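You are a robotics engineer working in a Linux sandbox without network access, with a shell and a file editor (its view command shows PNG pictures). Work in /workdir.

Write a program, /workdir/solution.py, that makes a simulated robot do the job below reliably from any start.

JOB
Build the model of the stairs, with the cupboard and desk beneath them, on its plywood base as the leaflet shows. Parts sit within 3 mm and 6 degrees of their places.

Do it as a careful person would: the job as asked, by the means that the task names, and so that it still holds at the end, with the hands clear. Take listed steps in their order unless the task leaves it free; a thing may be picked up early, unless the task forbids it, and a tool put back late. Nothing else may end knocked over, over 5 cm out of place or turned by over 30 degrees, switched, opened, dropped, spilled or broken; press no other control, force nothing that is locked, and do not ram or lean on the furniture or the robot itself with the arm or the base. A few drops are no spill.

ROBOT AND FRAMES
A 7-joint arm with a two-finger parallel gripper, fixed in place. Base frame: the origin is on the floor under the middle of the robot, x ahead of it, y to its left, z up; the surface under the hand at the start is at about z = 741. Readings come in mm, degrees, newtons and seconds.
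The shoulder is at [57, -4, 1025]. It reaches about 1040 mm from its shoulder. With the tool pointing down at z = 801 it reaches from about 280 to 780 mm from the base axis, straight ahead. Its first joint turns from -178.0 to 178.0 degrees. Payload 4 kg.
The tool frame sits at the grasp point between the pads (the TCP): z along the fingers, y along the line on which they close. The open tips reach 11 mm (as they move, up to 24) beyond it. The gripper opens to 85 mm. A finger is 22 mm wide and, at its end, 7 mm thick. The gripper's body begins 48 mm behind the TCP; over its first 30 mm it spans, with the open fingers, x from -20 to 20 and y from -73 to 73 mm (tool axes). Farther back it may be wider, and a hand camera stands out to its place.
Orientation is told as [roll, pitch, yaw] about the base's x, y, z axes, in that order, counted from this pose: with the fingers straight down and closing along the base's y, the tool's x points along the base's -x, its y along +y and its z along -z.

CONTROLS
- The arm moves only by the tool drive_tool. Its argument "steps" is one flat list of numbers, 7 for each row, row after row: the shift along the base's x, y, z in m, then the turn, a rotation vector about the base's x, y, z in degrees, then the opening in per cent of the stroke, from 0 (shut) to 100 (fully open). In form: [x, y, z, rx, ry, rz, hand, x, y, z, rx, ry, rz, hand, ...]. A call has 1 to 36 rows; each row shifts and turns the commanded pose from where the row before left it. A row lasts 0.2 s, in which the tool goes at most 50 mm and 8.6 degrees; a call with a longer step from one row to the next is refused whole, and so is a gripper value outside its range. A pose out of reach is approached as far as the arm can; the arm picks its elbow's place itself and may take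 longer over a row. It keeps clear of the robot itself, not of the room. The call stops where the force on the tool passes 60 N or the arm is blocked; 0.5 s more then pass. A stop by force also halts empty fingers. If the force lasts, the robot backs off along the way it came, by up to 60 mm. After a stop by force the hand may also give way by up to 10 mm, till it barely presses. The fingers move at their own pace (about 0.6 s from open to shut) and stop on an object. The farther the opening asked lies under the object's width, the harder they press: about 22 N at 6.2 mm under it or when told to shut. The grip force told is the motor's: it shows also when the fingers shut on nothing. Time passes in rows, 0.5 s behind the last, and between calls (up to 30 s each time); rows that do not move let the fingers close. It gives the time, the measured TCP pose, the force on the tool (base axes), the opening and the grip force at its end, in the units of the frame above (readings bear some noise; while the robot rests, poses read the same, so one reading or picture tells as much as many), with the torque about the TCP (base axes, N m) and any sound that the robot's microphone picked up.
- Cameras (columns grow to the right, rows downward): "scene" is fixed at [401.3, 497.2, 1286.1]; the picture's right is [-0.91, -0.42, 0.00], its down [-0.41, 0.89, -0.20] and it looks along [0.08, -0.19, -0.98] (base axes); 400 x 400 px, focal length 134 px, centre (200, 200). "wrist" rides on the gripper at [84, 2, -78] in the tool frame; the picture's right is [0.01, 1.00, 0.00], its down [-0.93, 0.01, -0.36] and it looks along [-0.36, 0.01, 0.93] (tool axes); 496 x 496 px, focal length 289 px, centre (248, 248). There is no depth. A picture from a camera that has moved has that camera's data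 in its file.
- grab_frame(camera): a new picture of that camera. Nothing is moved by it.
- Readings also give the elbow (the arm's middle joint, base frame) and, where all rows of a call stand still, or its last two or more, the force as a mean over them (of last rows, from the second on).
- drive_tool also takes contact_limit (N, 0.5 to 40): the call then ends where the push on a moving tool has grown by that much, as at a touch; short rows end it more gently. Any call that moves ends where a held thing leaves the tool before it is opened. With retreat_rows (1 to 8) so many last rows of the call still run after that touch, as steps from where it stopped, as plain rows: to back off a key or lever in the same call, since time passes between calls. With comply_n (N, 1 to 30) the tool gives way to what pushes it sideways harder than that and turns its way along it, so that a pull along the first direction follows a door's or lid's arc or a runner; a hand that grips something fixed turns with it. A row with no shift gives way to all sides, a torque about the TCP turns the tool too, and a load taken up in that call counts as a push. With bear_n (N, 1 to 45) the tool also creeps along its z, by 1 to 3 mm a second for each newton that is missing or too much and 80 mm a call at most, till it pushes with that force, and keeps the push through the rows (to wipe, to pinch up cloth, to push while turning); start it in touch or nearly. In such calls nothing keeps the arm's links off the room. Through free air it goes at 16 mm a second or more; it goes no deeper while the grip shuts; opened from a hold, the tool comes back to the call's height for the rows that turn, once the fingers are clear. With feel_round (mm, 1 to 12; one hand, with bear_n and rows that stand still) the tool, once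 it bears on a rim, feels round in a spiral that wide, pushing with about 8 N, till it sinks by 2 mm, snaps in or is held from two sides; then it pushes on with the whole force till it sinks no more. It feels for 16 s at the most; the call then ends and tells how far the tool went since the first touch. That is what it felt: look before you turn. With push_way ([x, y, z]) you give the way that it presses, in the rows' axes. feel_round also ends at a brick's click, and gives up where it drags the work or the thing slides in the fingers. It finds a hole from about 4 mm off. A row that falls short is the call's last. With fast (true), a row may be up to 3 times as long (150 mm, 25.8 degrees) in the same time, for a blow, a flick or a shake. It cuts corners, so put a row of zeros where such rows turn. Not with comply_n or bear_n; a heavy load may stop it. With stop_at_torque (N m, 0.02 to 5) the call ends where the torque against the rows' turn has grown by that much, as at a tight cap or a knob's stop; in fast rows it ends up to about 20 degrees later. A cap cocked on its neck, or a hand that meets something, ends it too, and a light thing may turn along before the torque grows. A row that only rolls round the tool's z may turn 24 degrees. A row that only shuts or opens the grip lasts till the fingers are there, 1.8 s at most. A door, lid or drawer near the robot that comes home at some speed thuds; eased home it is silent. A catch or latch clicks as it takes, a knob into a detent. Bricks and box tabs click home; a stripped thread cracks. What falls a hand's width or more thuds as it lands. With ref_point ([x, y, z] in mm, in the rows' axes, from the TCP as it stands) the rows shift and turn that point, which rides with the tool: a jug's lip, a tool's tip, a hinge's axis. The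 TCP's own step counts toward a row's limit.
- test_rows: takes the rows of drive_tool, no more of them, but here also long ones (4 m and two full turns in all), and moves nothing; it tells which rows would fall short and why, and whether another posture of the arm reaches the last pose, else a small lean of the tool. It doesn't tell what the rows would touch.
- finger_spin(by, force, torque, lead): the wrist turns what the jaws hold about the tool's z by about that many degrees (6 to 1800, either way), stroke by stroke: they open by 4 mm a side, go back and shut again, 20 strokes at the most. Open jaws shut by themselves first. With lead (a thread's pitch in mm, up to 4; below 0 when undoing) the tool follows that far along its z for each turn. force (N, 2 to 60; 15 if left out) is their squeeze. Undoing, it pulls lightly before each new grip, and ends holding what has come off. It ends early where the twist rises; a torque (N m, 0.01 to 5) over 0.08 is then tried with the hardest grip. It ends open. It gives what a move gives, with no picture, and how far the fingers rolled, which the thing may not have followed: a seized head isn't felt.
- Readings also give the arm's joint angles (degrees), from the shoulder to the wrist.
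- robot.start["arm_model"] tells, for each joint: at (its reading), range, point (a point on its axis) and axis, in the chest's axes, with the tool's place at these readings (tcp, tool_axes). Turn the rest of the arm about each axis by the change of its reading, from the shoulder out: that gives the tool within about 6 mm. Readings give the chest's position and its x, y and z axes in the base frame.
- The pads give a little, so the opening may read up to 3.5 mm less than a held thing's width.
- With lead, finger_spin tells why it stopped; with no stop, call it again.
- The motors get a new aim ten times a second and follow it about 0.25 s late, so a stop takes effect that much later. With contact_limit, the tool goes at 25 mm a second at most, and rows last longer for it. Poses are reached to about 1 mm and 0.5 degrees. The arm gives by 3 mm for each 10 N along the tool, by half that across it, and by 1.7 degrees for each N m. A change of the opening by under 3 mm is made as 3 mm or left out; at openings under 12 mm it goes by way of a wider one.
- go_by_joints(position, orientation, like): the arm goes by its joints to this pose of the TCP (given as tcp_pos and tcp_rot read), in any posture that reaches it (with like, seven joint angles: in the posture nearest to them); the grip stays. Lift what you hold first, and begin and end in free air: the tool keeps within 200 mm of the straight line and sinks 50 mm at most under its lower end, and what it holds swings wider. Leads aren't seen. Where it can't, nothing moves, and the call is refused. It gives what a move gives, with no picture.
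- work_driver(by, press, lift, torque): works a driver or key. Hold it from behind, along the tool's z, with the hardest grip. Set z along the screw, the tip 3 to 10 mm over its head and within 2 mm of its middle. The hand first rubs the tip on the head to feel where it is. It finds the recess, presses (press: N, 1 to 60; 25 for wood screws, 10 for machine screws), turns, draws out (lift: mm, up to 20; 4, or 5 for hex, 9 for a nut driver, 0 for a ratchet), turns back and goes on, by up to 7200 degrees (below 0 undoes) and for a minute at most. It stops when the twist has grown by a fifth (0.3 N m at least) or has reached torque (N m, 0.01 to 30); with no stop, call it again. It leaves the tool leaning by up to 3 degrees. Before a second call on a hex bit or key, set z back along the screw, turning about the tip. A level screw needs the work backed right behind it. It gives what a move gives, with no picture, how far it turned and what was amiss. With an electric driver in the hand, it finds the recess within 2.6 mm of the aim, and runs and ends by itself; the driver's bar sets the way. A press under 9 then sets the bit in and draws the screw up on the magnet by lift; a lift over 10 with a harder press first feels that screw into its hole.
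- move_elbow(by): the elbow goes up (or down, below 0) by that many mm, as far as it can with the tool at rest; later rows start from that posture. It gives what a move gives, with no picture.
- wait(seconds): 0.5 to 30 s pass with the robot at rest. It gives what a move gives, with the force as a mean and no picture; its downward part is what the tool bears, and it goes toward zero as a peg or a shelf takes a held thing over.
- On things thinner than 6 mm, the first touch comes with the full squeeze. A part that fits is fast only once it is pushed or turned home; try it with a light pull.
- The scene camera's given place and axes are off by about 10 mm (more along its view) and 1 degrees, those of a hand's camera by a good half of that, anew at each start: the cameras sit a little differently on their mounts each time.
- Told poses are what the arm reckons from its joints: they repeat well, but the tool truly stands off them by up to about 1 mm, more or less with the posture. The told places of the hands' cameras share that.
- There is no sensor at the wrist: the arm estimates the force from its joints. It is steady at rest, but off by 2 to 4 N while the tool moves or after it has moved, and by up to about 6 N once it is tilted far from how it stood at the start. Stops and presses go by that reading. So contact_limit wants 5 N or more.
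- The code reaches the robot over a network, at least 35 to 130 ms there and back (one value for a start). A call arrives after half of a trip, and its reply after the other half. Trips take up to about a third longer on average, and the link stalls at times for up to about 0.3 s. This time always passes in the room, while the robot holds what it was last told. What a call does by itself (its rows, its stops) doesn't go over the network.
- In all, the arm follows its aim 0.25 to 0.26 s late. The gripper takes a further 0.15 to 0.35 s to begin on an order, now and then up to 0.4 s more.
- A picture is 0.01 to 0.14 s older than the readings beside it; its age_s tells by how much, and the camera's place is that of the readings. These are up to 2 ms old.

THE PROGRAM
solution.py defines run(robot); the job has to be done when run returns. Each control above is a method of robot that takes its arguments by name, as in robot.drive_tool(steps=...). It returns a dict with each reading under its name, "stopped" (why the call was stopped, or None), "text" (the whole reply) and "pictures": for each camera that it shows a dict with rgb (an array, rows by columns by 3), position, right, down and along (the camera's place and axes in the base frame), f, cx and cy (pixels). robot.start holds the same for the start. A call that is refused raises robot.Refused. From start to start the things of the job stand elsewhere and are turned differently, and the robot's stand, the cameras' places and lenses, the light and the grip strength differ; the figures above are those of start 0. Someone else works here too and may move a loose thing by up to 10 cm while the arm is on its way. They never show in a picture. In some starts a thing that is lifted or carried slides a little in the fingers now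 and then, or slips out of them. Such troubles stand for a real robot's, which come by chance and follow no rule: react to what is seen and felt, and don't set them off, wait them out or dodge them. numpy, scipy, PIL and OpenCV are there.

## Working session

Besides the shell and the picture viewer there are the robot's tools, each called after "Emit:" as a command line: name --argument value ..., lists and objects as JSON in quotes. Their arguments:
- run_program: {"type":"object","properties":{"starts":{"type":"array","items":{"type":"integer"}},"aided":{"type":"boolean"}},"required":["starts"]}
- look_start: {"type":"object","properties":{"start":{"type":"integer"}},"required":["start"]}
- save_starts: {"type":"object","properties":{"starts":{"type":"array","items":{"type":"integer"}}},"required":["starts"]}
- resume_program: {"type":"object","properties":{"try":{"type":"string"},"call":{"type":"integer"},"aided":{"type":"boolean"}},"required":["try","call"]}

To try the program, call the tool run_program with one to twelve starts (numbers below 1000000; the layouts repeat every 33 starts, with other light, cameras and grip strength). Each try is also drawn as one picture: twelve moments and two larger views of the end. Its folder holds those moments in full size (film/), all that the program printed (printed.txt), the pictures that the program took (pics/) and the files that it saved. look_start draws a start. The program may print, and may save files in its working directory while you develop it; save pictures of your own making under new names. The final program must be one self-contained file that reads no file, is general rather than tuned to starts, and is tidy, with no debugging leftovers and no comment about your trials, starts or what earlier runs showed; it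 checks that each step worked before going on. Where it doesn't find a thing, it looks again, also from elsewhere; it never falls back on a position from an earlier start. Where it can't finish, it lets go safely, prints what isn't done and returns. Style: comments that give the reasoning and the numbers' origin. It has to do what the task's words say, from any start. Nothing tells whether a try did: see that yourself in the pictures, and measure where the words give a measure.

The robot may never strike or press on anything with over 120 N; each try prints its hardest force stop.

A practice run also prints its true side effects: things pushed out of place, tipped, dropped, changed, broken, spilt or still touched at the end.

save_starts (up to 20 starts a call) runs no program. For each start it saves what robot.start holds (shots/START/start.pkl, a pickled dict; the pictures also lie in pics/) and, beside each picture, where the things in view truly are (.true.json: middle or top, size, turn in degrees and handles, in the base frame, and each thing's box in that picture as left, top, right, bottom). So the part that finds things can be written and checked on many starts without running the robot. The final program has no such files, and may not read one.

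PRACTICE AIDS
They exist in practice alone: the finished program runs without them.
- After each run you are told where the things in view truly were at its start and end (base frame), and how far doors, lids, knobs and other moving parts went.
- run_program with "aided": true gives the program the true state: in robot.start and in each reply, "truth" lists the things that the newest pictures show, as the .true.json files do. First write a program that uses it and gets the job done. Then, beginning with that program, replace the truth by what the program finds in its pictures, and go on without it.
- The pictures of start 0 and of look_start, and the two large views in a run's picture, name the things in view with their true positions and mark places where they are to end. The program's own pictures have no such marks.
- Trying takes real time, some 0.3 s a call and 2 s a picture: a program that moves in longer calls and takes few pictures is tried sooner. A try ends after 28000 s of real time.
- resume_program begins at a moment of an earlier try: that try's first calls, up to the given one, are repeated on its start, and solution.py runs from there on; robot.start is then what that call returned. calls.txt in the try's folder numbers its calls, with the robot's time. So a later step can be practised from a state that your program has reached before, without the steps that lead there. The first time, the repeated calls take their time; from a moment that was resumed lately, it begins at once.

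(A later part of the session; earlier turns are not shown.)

```bash
cd /workdir && ls && cat build.sh && wc -l src/*.py && ls tools runs
```

```text
build.sh
core.py
data
pics
runs
shots
solution.py
src
start0
tools
v
#!/bin/sh
# build.sh [dev file]: core.py = the program; solution.py = program (+ dev file)
cd /workdir; cat src/*.py > core.py
if [ -n "$1" ]; then cat core.py tools/devlog.py "$@" > solution.py; else cp core.py solution.py; fi
    18 src/05_dev.py
   230 src/10_geometry.py
   126 src/20_models.py
   139 src/25_plan.py
   206 src/30_vision.py
    84 src/40_search.py
   145 src/50_arm.py
   243 src/60_bench.py
   228 src/70_finder.py
   346 src/80_hands.py
   232 src/90_builder.py
  1997 total
runs:
003_start0
004_start1
005_start1
006_start0
006_start15
007_start2
008_start2
009_start2
010_start0
010_start1
010_start12
010_start6
011_start1
011_start12
011_start3
011_start4
011_start5
011_start6
012_start3
012_start4
012_start7
012_start9
013_start10
013_start7
013_start8
013_start9
014_start8
015_start0
015_start10
015_start11
015_start13
015_start14
015_start15
015_start2
015_start8
016_start14

tools:
ba.py
col.py
dev.py
devlog.py
dr.py
dr2.py
dr3.py
e1.py
e2.py
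e3.py
e4.py
e5.py
ed.py
geo.py
land.py
m1.py
m2.py
m3.py
m4.py
m5.py
m6.py
m7.py
mont.py
mosaic.py
mv.py
pfit.py
racks.py
res.py
see.py
show.py
sm.py
st.py
st2.py
t1.py
t10.py
t11.py
t12.py
t13.py
t14.py
t15.py
t16.py
t17.py
t2.py
t3.py
t4.py
t5.py
t6.py
t7.py
t8.py
t9.py
top.py
xlib.py
```

```bash
cd /workdir && cat src/0*.py src/10_geometry.py src/20_models.py
```

```text
NOTES = []
def note(*a):
    s = " ".join(f"{x:.2f}" if isinstance(x, (float, np.floating)) else str(x) for x in a)
    NOTES.append(s)
    if ECHO[0]: print(s)
ECHO = [False]
import warnings; warnings.simplefilter("ignore")
def ps(T): return "(" + " ".join(f"{x:.1f}" for x in T[:3,3]) + " | " + " ".join(f"{x:.1f}" for x in Rotation.from_matrix(T[:3,:3]).as_euler('xyz',degrees=True)) + ")"
MARKS = []
def mark(view, shape, T):
    MARKS.append((getattr(view, "id", -1), next(k for k, v in globals().items() if v is shape), T))
def against(view, part, T):
    c = apply(T, part.shape.centre)
    near = [t for t in getattr(view, "truth", None) or [] if t["name"].split()[-1] in part.kind.name or part.kind.name in t["name"]]
    if not near: return ""
    t = min(near, key=lambda t: norm(t["centre"] - c))
    return f"TRUE {np.round(t['centre'] - c, 1)} foot {t['foot_top_z'][0] - apply(T, part.shape.corners)[:, 2].min():.1f} tilt {t.get('tilt')}"
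def checkpoint(*a): pass
import collections
import contextlib
import functools
import heapq
import itertools

import cv2
import numpy as np
from scipy.optimize import linprog
from scipy.spatial import ConvexHull
from scipy.spatial.transform import Rotation

# ----------------------------------------------------------------------------
# Rigid geometry. A pose is a 4 x 4 matrix; lengths are in mm, angles in degrees.
# ----------------------------------------------------------------------------

EX, EY, EZ = np.eye(3)


def pose(position=(0, 0, 0), axes=np.eye(3)):
    T = np.eye(4)
    T[:3, :3], T[:3, 3] = axes, position
    return T


def shift(x=0.0, y=0.0, z=0.0):
    return pose((x, y, z))


def turn(vector, about=(0, 0, 0)):
    """The turn by a rotation vector about a point."""
    R = cv2.Rodrigues(np.radians(vector))[0]
    return pose(about - R @ about, R)


def inv(T):
    return pose(-T[:3, :3].T @ T[:3, 3], T[:3, :3].T)


def apply(T, points):
    return np.asarray(points) @ T[:3, :3].T + T[:3, 3]


def norm(v):
    return np.sqrt(np.square(v).sum(-1))


def unit(v):
    return v / np.maximum(norm(v), 1e-9)[..., None]


def wrap(angle):
    return (angle + 180) % 360 - 180


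def bearing(v):
    return np.degrees(np.arctan2(v[1], v[0]))


def angle_between(a, b):
    return np.degrees(np.arccos(np.clip(unit(a) @ unit(b), -1, 1)))


def turn_between(A, B):
    """The rotation vector, in the outer frame, that takes A's axes to B's."""
    return Rotation.from_matrix(B[:3, :3] @ A[:3, :3].T).as_rotvec(degrees=True)


def turn_onto(a, b):
    """The least rotation vector that takes the direction a to b."""
    return unit(np.cross(a, b)) * angle_between(a, b)


def along_line(a, b, spacing):
    """Evenly spread points between a and b, the ends left out."""
    n = max(1, int(round(norm(b - a) / spacing)))
    return a + np.outer((np.arange(n) + 0.5) / n, b - a)


class Solid:
    """A convex body, kept as its corners, face planes and edges."""

    def __init__(self, corners):
        self.corners = np.array(corners, float)
        hull = ConvexHull(self.corners)
        planes, face = np.unique(hull.equations.round(5) + 0.0, axis=0, return_inverse=True)
        self.normals, self.offsets = planes[:, :3], planes[:, 3]
        self.triangles = list(zip(self.corners[hull.simplices], hull.equations[:, :3]))
        self.edges = []
        for i, neighbours in enumerate(hull.neighbors):
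            for k, j in enumerate(neighbours):
                if face[i] < face[j]:
                    a, b = self.corners[np.delete(hull.simplices[i], k)]
                    self.edges.append((a, b, self.normals[face[i]], self.normals[face[j]]))

    def distance(self, points):
        """Signed distance; it errs on the small side beyond edges and corners."""
        return (self.normals @ points.T + self.offsets[:, None]).max(0)

    def hides(self, points, eye):
        """Which of the lines from the points to the eye pass through the body."""
        start = self.normals @ points.T + self.offsets[:, None]
        rate = (self.normals @ eye + self.offsets)[:, None] - start
        cross = -start / np.where(abs(rate) < 1e-9, -1e-9, rate)
        enter = np.where(rate < 1e-9, cross, 0).max(0)
        leave = np.where(rate >= 1e-9, cross, 1).min(0)
        return np.maximum(enter, 0) < np.minimum(leave, 1)

    def skin(self, spacing):
        """Points spread over the faces, with their normals."""
        points, normals = [], []
        for (a, b, c), normal in self.triangles:
            n = int(round(norm(np.cross(b - a, c - a)) / 2 / spacing ** 2))
            uv = (0.3 + np.outer(np.arange(n), (0.7549, 0.5698))) % 1   # an even (R2) sequence
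            uv = np.where(uv.sum(1, keepdims=True) > 1, 1 - uv, uv)
            points.append(a + uv @ [b - a, c - a])
            normals.append(np.tile(normal, (n, 1)))
        return np.vstack(points), np.vstack(normals)

    def cloud(self, spacing):
        """Points on the corners, edges and faces, for clearance tests."""
        lines = [along_line(a, b, spacing) for a, b, _, _ in self.edges if norm(b - a) > spacing]
        return np.vstack([self.corners, self.skin(spacing)[0]] + lines)


def box(xs, ys, zs):
    """A box; a single number stands for a size centred on zero."""
    return Solid(list(itertools.product(*[(-s / 2, s / 2) if np.isscalar(s) else s for s in (xs, ys, zs)])))


def circle(x, y, z, radius, n=12):
    a = np.arange(n) * 2 * np.pi / n
    return np.c_[x + radius * np.cos(a), y + radius * np.sin(a), np.full(n, z)]


def rectangle(x, y, z, length, width):
    return np.array([(x + i * length / 2, y + j * width / 2, z) for i, j in ((-1, -1), (1, -1), (1, 1), (-1, 1))])


def rod(x, y, zs, radius):
    return Solid(np.vstack([circle(x, y, z, radius, 8) for z in zs]))


class Shape:
    """What a thing looks like and the room that it takes.

    solids  convex pieces whose outer edges show in pictures
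    marks   (closed outline, face normal): rims of holes and slots
    turned  (x, y, [(z, radius), ...]): round pieces, which show their silhouette
    spacing of the points on an edge; `most` limits their number, so that long edges do not outweigh details
    """

    def __init__(self, colour, solids=(), marks=(), turned=(), spacing=3.0, most=100):
        self.colour, self.turned, self.spacing = colour, turned, spacing
        rods = [rod(x, y, (z0, z1), (r0 + r1) / 2) for x, y, profile in turned
                for (z0, r0), (z1, r1) in zip(profile, profile[1:]) if z1 - z0 > 1]
        self.opaque, self.solids = list(solids) or rods, list(solids) + rods
        self.flat_sided = bool(solids)
        self.cloud = np.vstack([s.cloud(max(8, spacing)) for s in self.solids])
        self.corners = self.cloud[ConvexHull(self.cloud).vertices]
        self.low, self.high = self.corners.min(0), self.corners.max(0)
        self.centre, self.radius = (self.low + self.high) / 2, norm(self.high - self.low) / 2

        # One row per edge point: place, tangent and the normals of the two faces that meet there.
        rows = [np.zeros((0, 4, 3))]
        for solid in solids:
            for a, b, n1, n2 in solid.edges:
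                p = along_line(a, b, max(spacing, norm(b - a) / most))
                # Where another piece covers one of the faces, there is no edge to see.
                for n, m in ((n1, n2), (n2, n1)):
                    p = p[self.distance(p + 0.1 * n - 0.3 * unit(m - (m @ n) * n)) > 0]
                rows.append(np.stack(np.broadcast_arrays(p, unit(b - a), n1, n2), 1))
        for outline, n in marks:
            for a, b in zip(outline, np.roll(outline, -1, 0)):
                rows.append(np.stack(np.broadcast_arrays(along_line(a, b, spacing), unit(b - a), n, n), 1))
        out = circle(0, 0, 0, 1, 24)
        for x, y, profile in turned:
            slopes = unit(np.diff(profile, axis=0))
            for (z, r), (dz0, dr0), (dz1, dr1) in zip(profile[1:], slopes, slopes[1:]):
                if dr0 * dz1 > dr1 * dz0:       # a rim, not a groove
                    rim = (x, y, z) + r * out, np.cross(EZ, out), dz0 * out - dr0 * EZ, dz1 * out - dr1 * EZ
                    rows.append(np.stack(rim, 1)[::1 if r > 4 else 2])
        self.edges = np.vstack(rows)

        points, normals = map(np.vstack, zip(*[s.skin(2 * spacing if solids else spacing) for s in self.opaque]))
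        outside = self.distance(points + 0.1 * normals) > 0
        self.skin, self.skin_normals = points[outside], normals[outside]

    def distance(self, points):
        return np.min([s.distance(points) for s in self.solids], 0)

    def laid(self, R):
        """The pose, turned as R, with the middle over the origin and the lowest point at z = 0."""
        return pose(-apply(R, self.centre) * (1, 1, 0) - apply(R, self.corners)[:, 2].min() * EZ) @ R

    def hides(self, points, eye):
        return np.any([s.hides(points, eye) for s in self.opaque], 0)

    def outline(self, eye):
        """The edge points that an eye in the shape's frame can see, and their tangents."""
        p, t, n1, n2 = self.edges.transpose(1, 0, 2)
        look = unit(eye - p)
        away, facing = np.sort([(look * n1).sum(1), (look * n2).sum(1)], 0)
        blunt = abs((n1 * n2).sum(1) - 0.8) < 0.199       # such an edge shows only as a silhouette
        seen = (facing > 0.05) & ~(blunt & (away > 0.05))
        points, tangents = [p[seen]], [t[seen]]
        for x, y, profile in self.turned:
            foot = np.array([x, y, 0.0])
            e = eye - foot
            towards = unit(e * (1, 1, 0))
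            for (z0, r0), (z1, r1) in zip(profile, profile[1:]):
                # The eye's rays graze a cone where its normal is square to them.
                cosine = (r0 + (r1 - r0) / max(z1 - z0, 1e-6) * (e[2] - z0)) / max(norm(e[:2]), 1e-6)
                if z1 > z0 and abs(cosine) < 0.9:
                    for side in (-1, 1):
                        out = cosine * towards + side * np.sqrt(1 - cosine ** 2) * np.cross(EZ, towards)
                        a, b = foot + r0 * out + z0 * EZ, foot + r1 * out + z1 * EZ
                        points.append(along_line(a, b, 2.0))
                        tangents.append(np.tile(unit(b - a), (len(points[-1]), 1)))
        points, tangents = np.vstack(points), np.vstack(tangents)
        look = unit(eye - points)
        if self.flat_sided:
            hidden = self.hides(points + 0.5 * look, eye)
        else:
            ray = points[:, None] + look[:, None] * np.arange(1.0, 100, 1.5)[:, None]
            z, r = np.transpose(self.turned[0][2])
            hidden = (norm(ray[..., :2]) < np.interp(ray[..., 2], z, r, 0, 0) - 0.1).any(1)
        return points[~hidden], tangents[~hidden]


# ----------------------------------------------------------------------------
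# The kit. Sizes are measured from the parts. The model frame has its origin in
# the middle of the base's top, x up the stairs, y to the wall string and z up.
# A part's own frame has the axes that it will have in the finished model.
# ----------------------------------------------------------------------------

BASE_THICK, SLOT_DEPTH, TREAD_THICK, TENON = 18.0, 8.0, 6.0, 17.0
RUN, RISE, FIRST_RISE = 40.0, 26.0, 28.0
STRING_Y, CUPBOARD_X, LEG_X = 40.0, -14.0, 88.5
STEP_X = -102.0 + RUN * np.arange(6)          # pins and holes of the strings
STEP_Z = FIRST_RISE + RISE * np.arange(6)     # over a string's foot
PITCH = np.degrees(np.arctan2(RISE, RUN))
RAIL_AXES = turn(-PITCH * EY)                 # x along the handrail


def pin(x, y, z, height, radius):
    return x, y, [(z, radius), (z + height - 2, radius), (z + height, radius / 2)]


def holes(places, z_top, z_bottom, radius):
    return [(circle(x, y, z, radius), n) for x, y in places
            for z, n in ((z_top, EZ), (z_bottom, -EZ)) if z is not None]


def plate(outline, thickness=12.0):
    """An upright board with a convex outline in x and z."""
    return Solid([(x, y, z) for x, z in outline for y in (-thickness / 2, thickness / 2)])


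def open_string_boards():
    def soffit(x):
        return 8 + (x + 80) * RISE / RUN
    boards = [box((-120, -80), 12, (0, FIRST_RISE)), box((106, 120), 12, (0, STEP_Z[5]))]
    for k in range(1, 6):
        a, b = -120 + RUN * k, min(-80 + RUN * k, 106)
        boards.append(plate([(a, soffit(a)), (b, soffit(b)), (b, STEP_Z[k]), (a, STEP_Z[k])]))
    return boards


def rail_pieces():
    """A 12 x 10 bar with rounded corners, and a block at each end."""
    section = [(i * y, j * z / np.cos(np.radians(PITCH))) for y, z in ((5.95, 3.7), (4.65, 5))
               for i in (-1, 1) for j in (-1, 1)]
    bar = Solid([(x, y, z + x * RISE / RUN) for x in (-92.15, 92.15) for y, z in section])
    return [bar] + [box((92.15 * s, 107.85 * s), 15.7, (58.15 * s, 71.85 * s)) for s in (-1, 1)]


BASE = Shape("wood", [box(296, 128, (-BASE_THICK, 0))],
             [(rectangle(x, y, 0, length + 0.6, width + 0.6), EZ) for x, y, length, width in
              ((0, STRING_Y, 240, 12), (-100, -STRING_Y, 40, 12), (113, -STRING_Y, 14, 12), (LEG_X, 0, 12, 50))],
             [pin(CUPBOARD_X + x, 6, 0, 9.5, 2.5) for x in (-11, 11)], spacing=4.0)
CUPBOARD = Shape("wood", [box(44, 50, (0, 56)), box((22, 38), 50, (30, 40))],
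                 [(rectangle(0, 0, 56, 40.9, 46.9), EZ)], [pin(32, 0, 40, 6, 2)])
LEG = Shape("wood", [box(12, 50, (0, 48))], turned=[pin(0, 0, 48, 6, 2)], spacing=2.5)
WELL = Shape("wood", [box(89.5, 50, (0, 4))] + [box(89.5, (21.6 * s, 25 * s), (4, 14)) for s in (-1, 1)]
             + [box((41.35 * s, 44.75 * s), 43.2, (4, 14)) for s in (-1, 1)],
             holes(((-35.25, 0), (35.25, 0)), 4, 0, 2.4))
LID = Shape("wood", [box(89.4, (-27.8, 25), (0, 2.5)), box(82, 42, (-3, 0)),      # top, plug and splayed lip
                     Solid([(x, y, z) for x in (-44.7, 44.7)
                            for y, z in ((-27.8, 2.5), (-25.7, 0), (-28.1, -13.4), (-30.6, -13))])])
WALL_STRING = Shape("blue", [box((x - 18, x + 22), 12, (0, z)) for x, z in zip(STEP_X, STEP_Z)],
                    turned=[pin(x, 0, z, 6, 2.5) for x, z in zip(STEP_X, STEP_Z)], spacing=4.0)
OPEN_STRING = Shape("white", open_string_boards(),
                    [(circle(x, 0, z, 2.8), EZ) for x, z in zip(STEP_X, STEP_Z)], spacing=4.0)
TREAD = Shape("wood", [box(43, 100, (0, TREAD_THICK))], holes(((0, -STRING_Y), (0, STRING_Y)), TREAD_THICK, 0, 2.9))
TENON_PROFILE = [(0, 0), (0, 1.3), (2, 2.5), (TENON, 2.5)]
BALUSTER = Shape("white", turned=[(0, 0, TENON_PROFILE + [
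    (TENON, 5), (31, 5), (34.5, 3.8), (40.3, 5), (90, 4.2), (95, 2.6), (95, 0)])])
NEWEL = Shape("brown", turned=[(0, 0, TENON_PROFILE + [
    (TENON, 6.9), (38, 6.9), (42, 4.4), (49, 6.3), (73, 4.7), (77, 6.9), (97, 6.9),
    (97, 2.5), (105, 2.5), (107, 1.3), (107, 0)])])
RAIL = Shape("brown", rail_pieces(), holes([(-100, 0)], -58, -72, 2.9) + holes([(100, 0)], 72, 58, 2.9),
             spacing=2.0, most=30)
LEAFLET = Shape("white", [Solid([(x, y, z) for x in (-210, 210)
                                 for y, z in ((0, 5.4), (150, 265.2), (151, 264.6), (1, 4.8))])], spacing=10.0)


def fitting(x, y, length, width, height):
    return box((x - length / 2, x + length / 2), (y - width / 2, y + width / 2), (-BASE_THICK, height - BASE_THICK))


# The racks are fixed to the bench like the base, so they are given in the model frame.
MAT_X, MAT_Y = (-550, 530), (-250, 430)
POST_RACK = Shape("white", [fitting(303.5, -180, 242, 32, 22)])
RACKS = [POST_RACK] + [Shape("white", bars, spacing=10.0) for bars in (
    [fitting(x, -6, 10, 208, 10) for x in (210, 260, 342, 392)] + [fitting(301, 93, 192, 10, 5)],
    [fitting(-243, y, 87, 18, 18) for y in (-120, 93.5)] + [fitting(-242, -13, 15, 196, 6)],
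    [fitting(x, -165, 12, 50, 12) for x in (-70, 70)] + [fitting(0, -144, 128, 10, 5)],
    [fitting(x, -177.5, 10, 30, 15) for x in (-375, -325)] + [fitting(-350, -167, 40, 10, 5)])]
# The wall, and room for whatever stands on the bench beyond the mat's ends.
SURROUNDINGS = [Shape("white", [solid], spacing=100.0) for solid in (
    fitting(0, MAT_Y[1] + 100, 1600, 200, 900),
    fitting(MAT_X[0] - 170, 90, 300, 680, 80), fitting(MAT_X[1] + 170, 90, 300, 680, 80))]


FINGER_WIDTH = 22.0


def tip_reach(opening):
    """How far the fingertips stand beyond the TCP: they swing on 57.5 mm links."""
    return np.sqrt(57.5 ** 2 - (opening / 2 - 5.7) ** 2) - 32.6


def finger_solids(opening):
    """Pad, backing and links of both fingers, in the tool frame."""
    y, tip = opening / 2, tip_reach(opening)
    knuckle = 64 + 0.11 * opening
    outlines = [(FINGER_WIDTH, [(y, tip), (y + 7.5, tip), (y + 7.5, tip - 38), (y, tip - 38)]),
                (FINGER_WIDTH, [(y + 7, tip - 12), (y + 14, tip - 38), (y + 7, tip - 38)]),
                (39, [(y + 2, tip - 39), (y + 14, tip - 38), (y + 31, tip - 45), (knuckle, tip - 80),
                      (knuckle, tip - 96), (40, -95), (10, -95), (y + 1, tip - 48)])]
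    return [Solid([(x, side * v, z) for v, z in outline for x in (-width / 2, width / 2)])
            for width, outline in outlines for side in (-1, 1)]


# Palm, wrist, the two camera housings and the cable box, in the tool frame.
HAND_BODY = np.vstack([solid.cloud(15) for solid in (
    box(60, 80, (-80, -62)), rod(0, 0, (-140, -78), 44), rod(0, 0, (-350, -140), 50),
    box((40, 108), 44, (-125, -68)), box((40, 100), 100, (-180, -120)), box((-74, -40), 46, (-155, -95)))])


@functools.lru_cache(maxsize=None)
def finger_cloud(opening):
    return np.vstack([solid.cloud(6 if k < 4 else 12) for k, solid in enumerate(finger_solids(opening))])
```

```bash
cd /workdir && cat src/25_plan.py src/30_vision.py
```

```text
# ----------------------------------------------------------------------------
# How each kind of part lies, is held and goes in.
# ----------------------------------------------------------------------------

# pose is the tool's, in the part's frame. A rough grip only serves to set a part on another face.
Grip = collections.namedtuple("Grip", "cost pose width rough")
# Near the bench the hand can lean 55 degrees with its camera up and 38 with it down: a quarter turn in all.
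WIDE_LEANS = (0, 20, 36, 45, 54)


def grips(point, across, width, depths, cost=0.0, approach=-EZ, leans=(0, 15, 30, 45), cants=(0,), rough=False):
    """Ways to pinch a part at a point. Both tips pass the point by one of the depths, the first being the best.

    The hand may lean either way along the pads, or be canted a little across them.
    """
    axes, found = pose(point, np.column_stack([np.cross(across, approach), across, approach])), []
    leans, cants = (np.union1d(angles, np.negative(angles)) for angles in (leans, cants))
    for (k, depth), lean, cant, half in itertools.product(enumerate(depths), leans, cants, (0, 180)):
        depth += abs(np.sin(np.radians([cant, lean]))) @ (width / 2, -FINGER_WIDTH / 2)
        tool = axes @ shift(z=depth) @ turn(cant * EX) @ turn(lean * EY) @ turn(half * EZ) @ shift(z=-tip_reach(width))
        found.append(Grip(cost + abs(lean) / 20 + abs(cant) / 6 + 1.5 * k, tool, width, rough))
    return found


def rough_grips(point, across, width, depth, *approaches):
    return [grip for way in approaches for grip in grips(point, across, width, [depth], 1, way, WIDE_LEANS, rough=True)]


class Kind:
    """
    rests   how it usually lies on the bench, up to a turn about the vertical
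    faces   how it can lie on a flat top after a fall; the first is the proper way
    drops   (turn, height) from which it may be let go, to fall onto the first face
    entry   how far over its place it first meets its pins or slots
    push    the force (N) that it bears there without turning in the weakest grip
    camera  the sides (model bearings) from which the hand's camera sees it go in well
    clear   the share of its outline that pictures show as clear edges when it is where it is thought to be
    twins   the turns that leave it the same
    decoy   a turn that leaves it looking nearly the same from afar
    """

    def __init__(self, name, shape, rests, faces, holds, entry, push, camera, clear, twins=(), drops=(), decoy=None):
        self.name, self.shape, self.entry, self.push, self.camera = name, shape, entry, push, camera
        self.rests, self.faces, self.twins = rests, [shape.laid(turn(face)) for face in faces], [np.eye(4), *twins]
        self.clear, self.decoy, self.layings = clear, decoy, [(face, face) for face in self.faces]
        self.layings[1:1] = [(shift(z=height) @ shape.laid(turn(tilt)), self.faces[0]) for tilt, height in drops]
        self.grips = [grip for grip in sorted(holds, key=lambda grip: grip.cost)
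                      if shape.distance(apply(grip.pose, finger_cloud(grip.width + 10))).min() > 0.5]

    def nearest_twin(self, T, other):
        """Of the poses that look the same as T, the one that is turned least from another."""
        return min((T @ twin for twin in self.twins), key=lambda U: norm(turn_between(other, U)))

    def up(self, T):
        """At pose T, the upward normal of the face that the part most nearly lies on."""
        return max((T[:3, :3] @ twin[:3, :3] @ face[2, :3] for twin in self.twins for face in self.faces),
                   key=lambda normal: normal[2])


HALF_TURN, ANY_TURN = [turn(180 * EZ)], [turn(a * EZ) for a in range(15, 360, 15)]
UPRIGHT = np.zeros(3)
LID_LIES = -12.0 * EX              # on a flat top the lid lies on its lip and its plug

CUPBOARDS = Kind(
    "cupboard", CUPBOARD, [shift()], [UPRIGHT, 90 * EX, -90 * EX, -90 * EY, 62 * EY, 180 * EX],
    grips((0, 0, 56), EY, 50, [24]) + grips((0, 0, 56), EX, 44, [8.5], 3)
    + rough_grips((0, 0, 28), EY, 50, 12, EX, -EX, EZ) + rough_grips((8, 0, 35), EX, 60, 12, EY, -EY),
    entry=9.5, push=10, camera=(0, 180), clear=0.73)
LEGS = Kind(
    "desk leg", LEG, [shift()], [UPRIGHT, 90 * EY, 90 * EX],
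    grips((0, 0, 48), EX, 12, [23]) + grips((0, 0, 48), EY, 50, [23], 2)
    + rough_grips((0, 0, 26), EY, 50, 6, EX) + rough_grips((0, 0, 26), EX, 12, 8, EY),
    entry=SLOT_DEPTH, push=10, camera=(90, 180), clear=0.6, twins=HALF_TURN)
WELLS = Kind(
    "desk well", WELL, [shift()], [UPRIGHT, 180 * EX, -90 * EY, 90 * EX],
    grips((0, 0, 14), EY, 50, [13, 10, 7]) + grips((43, 0, 14), EX, 3.4, [8, 5], 4)
    + rough_grips((15, 0, 7), EY, 50, 6.5, EZ, -EZ) + rough_grips((38, 19, 7), EZ, 14, 17, -EY),
    entry=6, push=6, camera=(0, 180), clear=0.83, twins=HALF_TURN)
LIDS = Kind(
    "desk lid", LID, [shift(z=6) @ turn(LID_LIES)] + [shift(z=16) @ turn(tilt * EX) for tilt in (-5, 0, 5)],
    [LID_LIES, 180 * EX, 90 * EY, -90 * EY],
    # Fingers that end on the splayed lip slide up it. So they pass its edge, or else pinch the top alone.
    [grip for x in (0, -25, 25) for grip in
     grips((x, -2.5, -6.7), turn(LID_LIES)[1, :3], 57.5, [4], abs(x) / 15, -turn(LID_LIES)[2, :3])
     + grips((x, -1.5, 0), EY, 53.6, [0.7], 4 + abs(x) / 15)]
    + rough_grips((0, -2.8, 0), EY, 55.6, 3, EZ),
    entry=13.5, push=6, camera=(0, 180), clear=0.73, drops=[(LID_LIES, 7)], decoy=turn(180 * EZ, -1.4 * EY))
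WALL_STRINGS, OPEN_STRINGS = (Kind(       # over the centre of mass; a fallen one by its top step
    name, shape, [shift(z=2)], [UPRIGHT, 90 * EX, -90 * EX],
    grips(point, EY, 12, [12]) + rough_grips((100, 0, 145), EX, 40, 6, EY, -EY),
    entry=SLOT_DEPTH, push=6, camera=(180,), clear=clear) for name, shape, point, clear in (
        ("wall string", WALL_STRING, (32, 0, 95), 0.62), ("open string", OPEN_STRING, (24, 0, 93), 0.85)))
TREADS = Kind(       # on the ladder, on the mat, or with one edge fallen off the ladder's end
    "tread", TREAD, [shift(z=10) @ turn(90 * EZ), shift(), shift(z=7) @ turn(11 * EY), shift(z=8.5) @ turn(23 * EY)],
    [UPRIGHT, 90 * EY],
    [grip for y in (0, -17, 17, -36, 36) for grip in grips((0, y, 0), EX, 43, [5, 0.4, -1.2], abs(y) / 25, cants=(0, 6))]
    + rough_grips((-21.5, 0, 3), EZ, 6, 14, EX),
    entry=6, push=6, camera=(90,), clear=0.85, twins=HALF_TURN, drops=[(UPRIGHT, 7), (45 * EY, 0)])
BALUSTERS, NEWELS = (Kind(
    name, shape, [shift(z=5)], [90 * EY],
    grips((0, 0, z), EY, width, [12]) + grips((0, 0, z), EY, width, [9, width / 2], 1, EX, WIDE_LEANS),
    entry=TENON, push=8, camera=(90, 180), clear=clear, twins=ANY_TURN)
    for name, shape, z, width, clear in (("baluster", BALUSTER, 80, 9, 0.72), ("newel post", NEWEL, 87, 14, 0.6)))
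RAILS = Kind(
    "handrail", RAIL, [shift(z=18) @ turn(roll * EX) @ inv(RAIL_AXES) for roll in (-90, 90)],
    [PITCH * EY, 90 * EX, -90 * EX],
    [grip for s in (0, 26, 36) for grip in grips(s * RAIL_AXES[:3, 0], EY, 12, [11, 8, 5], s / 40, leans=(0, 15, 30))]
    + [grip for s in (0, -30, 30) for side in (-EY, EY)
       for grip in grips(s * RAIL_AXES[:3, 0], RAIL_AXES[:3, 2], 10, [7], abs(s) / 40, side, (0, 15, 30), rough=True)],
    entry=10, push=6, camera=(180,), clear=0.7, twins=[turn(180 * EY)], decoy=turn(180 * RAIL_AXES[:3, 0]))


class Part:
    """One part of the kit: its place in the model frame, the parts it rests on, and its pose once found."""

    def __init__(self, kind, place, *mates):
        self.kind, self.shape, self.place, self.mates = kind, kind.shape, shift(*place), mates
        self.release = np.eye(4)      # where the fingers let go of it, seen from its place
        self.pose, self.fitted = None, False


def leaflet_steps():
    """The parts in the leaflet's order."""
    step_z = STEP_Z - SLOT_DEPTH
    post_z = step_z + TREAD_THICK - TENON
    cupboard, leg = Part(CUPBOARDS, (CUPBOARD_X, 0, 0)), Part(LEGS, (LEG_X, 0, -SLOT_DEPTH))
    well = Part(WELLS, (LEG_X - 35.25, 0, 40), cupboard, leg)
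    lid = Part(LIDS, (LEG_X - 35.25, 0, 54), well)
    strings = [Part(WALL_STRINGS, (0, STRING_Y, -SLOT_DEPTH)), Part(OPEN_STRINGS, (0, -STRING_Y, -SLOT_DEPTH))]
    treads = [Part(TREADS, (x, 0, z), *strings) for x, z in zip(STEP_X, step_z)]
    # Behind the second tread the cupboard leaves 4.5 mm for a 7.5 mm finger. That tread is set on its
    # pin with its back edge raised over the cupboard's top, and sinks the last 8 mm by itself.
    treads[1].release = shift(z=5.3) @ turn(-10.5 * EY)
    balusters, newels = ([Part(kind, (STEP_X[k], -STRING_Y, post_z[k]), treads[k]) for k in steps]
                         for kind, steps in ((BALUSTERS, (1, 2, 3, 4)), (NEWELS, (0, 5))))
    rail = Part(RAILS, (STEP_X.mean(), -STRING_Y, post_z.mean() + 97 + 7), *newels)
    return [cupboard, leg, well, lid, *strings, *treads, *balusters, *newels, rail]


# ----------------------------------------------------------------------------
# Measuring: a shape's edges are laid on the edges in the pictures.
# ----------------------------------------------------------------------------

def sample(image, uv, mode=cv2.INTER_LINEAR):
    uv = uv.astype(np.float32)
    return cv2.remap(image, uv[..., 0], uv[..., 1], mode)


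def ramp(x, zero, one):
    return np.clip((x - zero) / (one - zero), 0, 1)


def in_sight(points, eye, blockers):
    """Which points no (shape, pose) blocker hides from the eye."""
    seen, middle = np.ones(len(points), bool), points.mean(0)
    spread, sight = norm(points - middle).max(), middle - eye
    for shape, T in blockers:
        centre = apply(T, shape.centre) - eye
        if norm(centre - np.clip(centre @ sight / (sight @ sight), 0, 1) * sight) < shape.radius + spread:
            seen &= ~shape.hides(apply(inv(T), points + 1.5 * unit(eye - points)), apply(inv(T), eye))
    return seen


COLOURS = ("wood", "brown", "white", "blue")


class View:
    """One picture. `mount` corrects the camera's told pose and is shared by the hand's views."""

    def __init__(self, picture, mount=np.eye(4), tool=None, opening=None):
        self.rgb, self.f = np.ascontiguousarray(picture["rgb"], np.uint8), float(picture["f"])
        self.middle = np.array([picture["cx"], picture["cy"]]) - 0.5    # pixel centres are whole numbers
        u, _, vt = np.linalg.svd(np.column_stack([picture[k] for k in ("right", "down", "along")]))
        self.told, self.mount = pose(picture["position"], u @ vt), mount
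        self.tool, self.opening = tool, opening

    @property
    def camera(self):
        return self.told @ self.mount

    @property
    def eye(self):
        return self.camera[:3, 3]

    def pixels(self, local):
        return self.middle + self.f * local[..., :2] / np.maximum(local[..., 2:], 1.0)

    def project(self, points):
        return self.pixels(apply(inv(self.camera), points))

    def gradient(self):
        smooth = cv2.GaussianBlur(self.rgb.astype(np.float32), (0, 0), 0.6)
        return [cv2.Scharr(smooth, cv2.CV_32F, dx, 1 - dx, scale=1 / 32) for dx in (1, 0)]

    def free(self):
        """1 where the picture shows the room, 0 on the fingers and at the border."""
        mask = np.zeros(self.rgb.shape[:2], np.uint8)
        mask[4:-4, 4:-4] = 1
        if self.tool is not None:
            for solid in finger_solids(self.opening):
                hull = cv2.convexHull(self.project(apply(self.tool, solid.corners)).round().astype(np.int32))
                cv2.fillConvexPoly(mask, hull, 0)
        return cv2.erode(mask, np.ones((5, 5), np.uint8))

    def colours(self):
        """How well each pixel fits each of the kit's COLOURS, 0 to 255.

        Light and cast vary, so colours are taken as log ratios against the green mat's in the same picture.
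        """
        r, g, b = np.log(cv2.GaussianBlur(self.rgb.astype(np.float32), (0, 0), 0.8) + 4).transpose(2, 0, 1)
        tone = np.stack([r - g, b - g, g], -1)
        pixels = cv2.blur(tone, (5, 5))[::3, ::3][(self.free[::3, ::3] > 0) & (g[::3, ::3] > np.log(35))]
        green = pixels[:, 0] + 0.3 * pixels[:, 1]
        mat = np.median(pixels[green <= np.percentile(green, 8)], 0)
        for _ in range(3):
            off = norm(pixels[:, :2] - mat[:2])
            mat = np.median(pixels[off <= max(0.05, off.min())], 0)
        red, blue, light = (tone - mat).transpose(2, 0, 1)
        warm = red - 0.25 * blue
        wood = ramp(warm, 0.15, 0.3) * ramp(light, -1.2, -0.7)
        brown = ramp(red, 0.2, 0.38) * ramp(light, 0.55, 0.25)
        white = ramp(light, 0.05, 0.4) * ramp(warm, 0.42, 0.28) * ramp(red, 0.02, 0.08)
        slate = np.maximum(ramp(blue, 0.04, 0.12) * ramp(light, 0.8, 0.5), wood)     # its cut edges are bare wood
        return (255 * np.stack([wood, brown, white, slate], -1)).astype(np.uint8)

    def blot_out(self, shape, T):
        local = apply(inv(self.camera) @ T, shape.cloud)
        uv = self.pixels(local[local[:, 2] > 20])
        if len(uv):
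            cv2.fillConvexPoly(self.free, cv2.convexHull(uv.round().astype(np.int32)), 0)

    def blot_edges(self, things):
        """Leave out the edges that belong to (shape, pose) things, so that no other shape is laid on them."""
        lines = []
        for shape, T in things:
            points, tangents = self.outline(shape, T, things)
            lines += list(self.project(apply(T, points[:, None] + tangents[:, None] * shape.spacing * [[-0.6], [0.6]])))
        cv2.polylines(self.free, [line.round().astype(np.int32) for line in lines], False, 0, 2)

    def shows(self, points, blockers=()):
        """Which points lie in the picture, hidden neither by the fingers nor by (shape, pose) blockers."""
        if not len(points):
            return np.zeros(0, bool)
        inside = sample(self.free, self.project(points)[None], cv2.INTER_NEAREST)[0] > 0
        return inside & in_sight(points, self.eye, blockers)

    def outline(self, shape, T, blockers):
        points, tangents = shape.outline(apply(inv(T), self.eye))
        seen = self.shows(apply(T, points), blockers)
        return points[seen], tangents[seen]

    def edges_near(self, local, tangents, reach):
        """For edge points in the camera's frame: the picture's best edge within `reach` pixels across each.

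        Gives the normals in the picture, the offsets along them, how clear each edge is (0 to 1)
        and the share of its length that foreshortening leaves.
        """
        uv = self.pixels(local)
        along = self.pixels(local + tangents) - uv
        length = np.minimum(norm(along) * local[:, 2] / self.f, 1)
        normal = unit(along)[:, ::-1] * (1, -1)
        offsets = np.arange(-reach - 0.5, reach + 0.6, 0.5)
        gx, gy = (sample(g, uv[:, None] + offsets[:, None] * normal[:, None], cv2.INTER_CUBIC) for g in self.gradient)
        nx, ny = normal.T[:, :, None, None]
        across, aslant = norm(gx * nx + gy * ny), norm(gy * nx - gx * ny)
        # Grain gives slopes of about 3 grey levels a pixel; a clear edge is steeper and runs the right way.
        clear = across ** 2 / (across ** 2 + 4 * aslant ** 2 + 6.0 ** 2)
        before, peak, after = across[:, :-2], across[:, 1:-1], across[:, 2:]
        clear = clear[:, 1:-1] * ((peak >= before) & (peak > after))
        best = np.arange(len(uv)), (clear * peak ** 0.3 * np.exp(-(offsets[1:-1] / reach) ** 2)).argmax(1)
        vertex = 0.25 * (after - before)[best] / np.maximum((2 * peak - before - after)[best], 1e-6)
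        return normal, offsets[1:-1][best[1]] + np.clip(vertex, -0.25, 0.25), clear[best], length


class Group:
    """Several (shape, pose) members that are fitted as one."""

    def __init__(self, members):
        self.members = members

    def outline(self, eye):
        seen = [(T, *shape.outline(apply(inv(T), eye))) for shape, T in self.members]
        return np.vstack([apply(T, p) for T, p, _ in seen]), np.vstack([t @ T[:3, :3].T for T, _, t in seen])


def twist(x):
    return shift(*x[:3]) @ turn(x[3:6])


def twist_rows(points, pull):
    """How much a twist (mm, degrees) moves points along the given directions."""
    return np.hstack([pull, np.radians(np.cross(points, pull))])


Fit = collections.namedtuple("Fit", "pose support count spread mount")


def fit(shape, start, views, freedom, frame=None, blockers=(), reaches=(6, 4, 2.5, 1.5, 1.5), mount_freedom=1e-4):
    """Move a shape from `start` till its edges lie on the pictures' (robust Gauss-Newton).

    freedom holds the standard deviations of the shifts along, and turns about, the axes of `frame`.
    The arm's told pose is off by some tenths of a millimetre, differently in each posture, so every
    view but the last may shift by that much: the result holds for the newest view's posture.
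    support is the share of the outline that was found again, count the number of points behind it.
    """
    frame = pose(apply(start, shape.centre)) if frame is None else frame
    sigma = np.r_[freedom, np.broadcast_to(mount_freedom, 6), np.full(3 * len(views) - 3, 0.3), [1e-4] * 3]
    x, prior = np.zeros(len(sigma)), np.diag(sigma ** -2.0)
    outlines = None
    for round_, reach in enumerate(reaches):
        T = frame @ twist(x[:6]) @ inv(frame) @ start
        if round_ in (0, 2):
            outlines = [view.outline(shape, T, blockers) for view in views]
        rows = []
        for k, (view, (points, tangents)) in enumerate(zip(views, outlines)):
            if len(points):
                own = slice(12 + 3 * k, 15 + 3 * k)
                camera = view.camera @ twist(x[6:12]) @ shift(*x[own])
                M, F = inv(camera) @ T, inv(frame) @ camera
                local = apply(M, points)
                normal, offset, clear, length = view.edges_near(local, tangents @ M[:3, :3].T, reach)
                depth = np.maximum(local[:, 2:], 1.0)
                pull = np.c_[normal, -(normal * local[:, :2]).sum(1, keepdims=True) / depth] * view.f / depth
                J = np.zeros((len(local), len(x)))
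                J[:, :6] = twist_rows(apply(F, local) - x[:3], pull @ F[:3, :3].T)
                J[:, 6:12], J[:, own] = -twist_rows(local, pull), -pull
                rows.append((J, offset, clear, length))
        if not rows:
            return Fit(start, 0.0, 0, np.asarray(freedom, float), np.eye(4))
        J, offset, clear, length = (np.concatenate(column) for column in zip(*rows))
        step = np.zeros(len(x))
        for scale in (reach, reach / 2, reach / 3):
            # Neighbouring points share their errors, so each counts as good to one pixel only.
            weight = clear * length / (1 + ((offset - J @ step) / scale) ** 2)
            H = J.T @ (J * weight[:, None]) + prior
            step = np.linalg.solve(H, J.T @ (weight * offset) - prior @ x)
        x += step
    found = clear * np.exp(-0.5 * ((offset - J @ step) / 0.8) ** 2)
    return Fit(frame @ twist(x[:6]) @ inv(frame) @ start, found @ length / max(length.sum(), 1.0), length.sum(),
               np.sqrt(np.diag(np.linalg.inv(H))[:6]), twist(x[6:12]))
```

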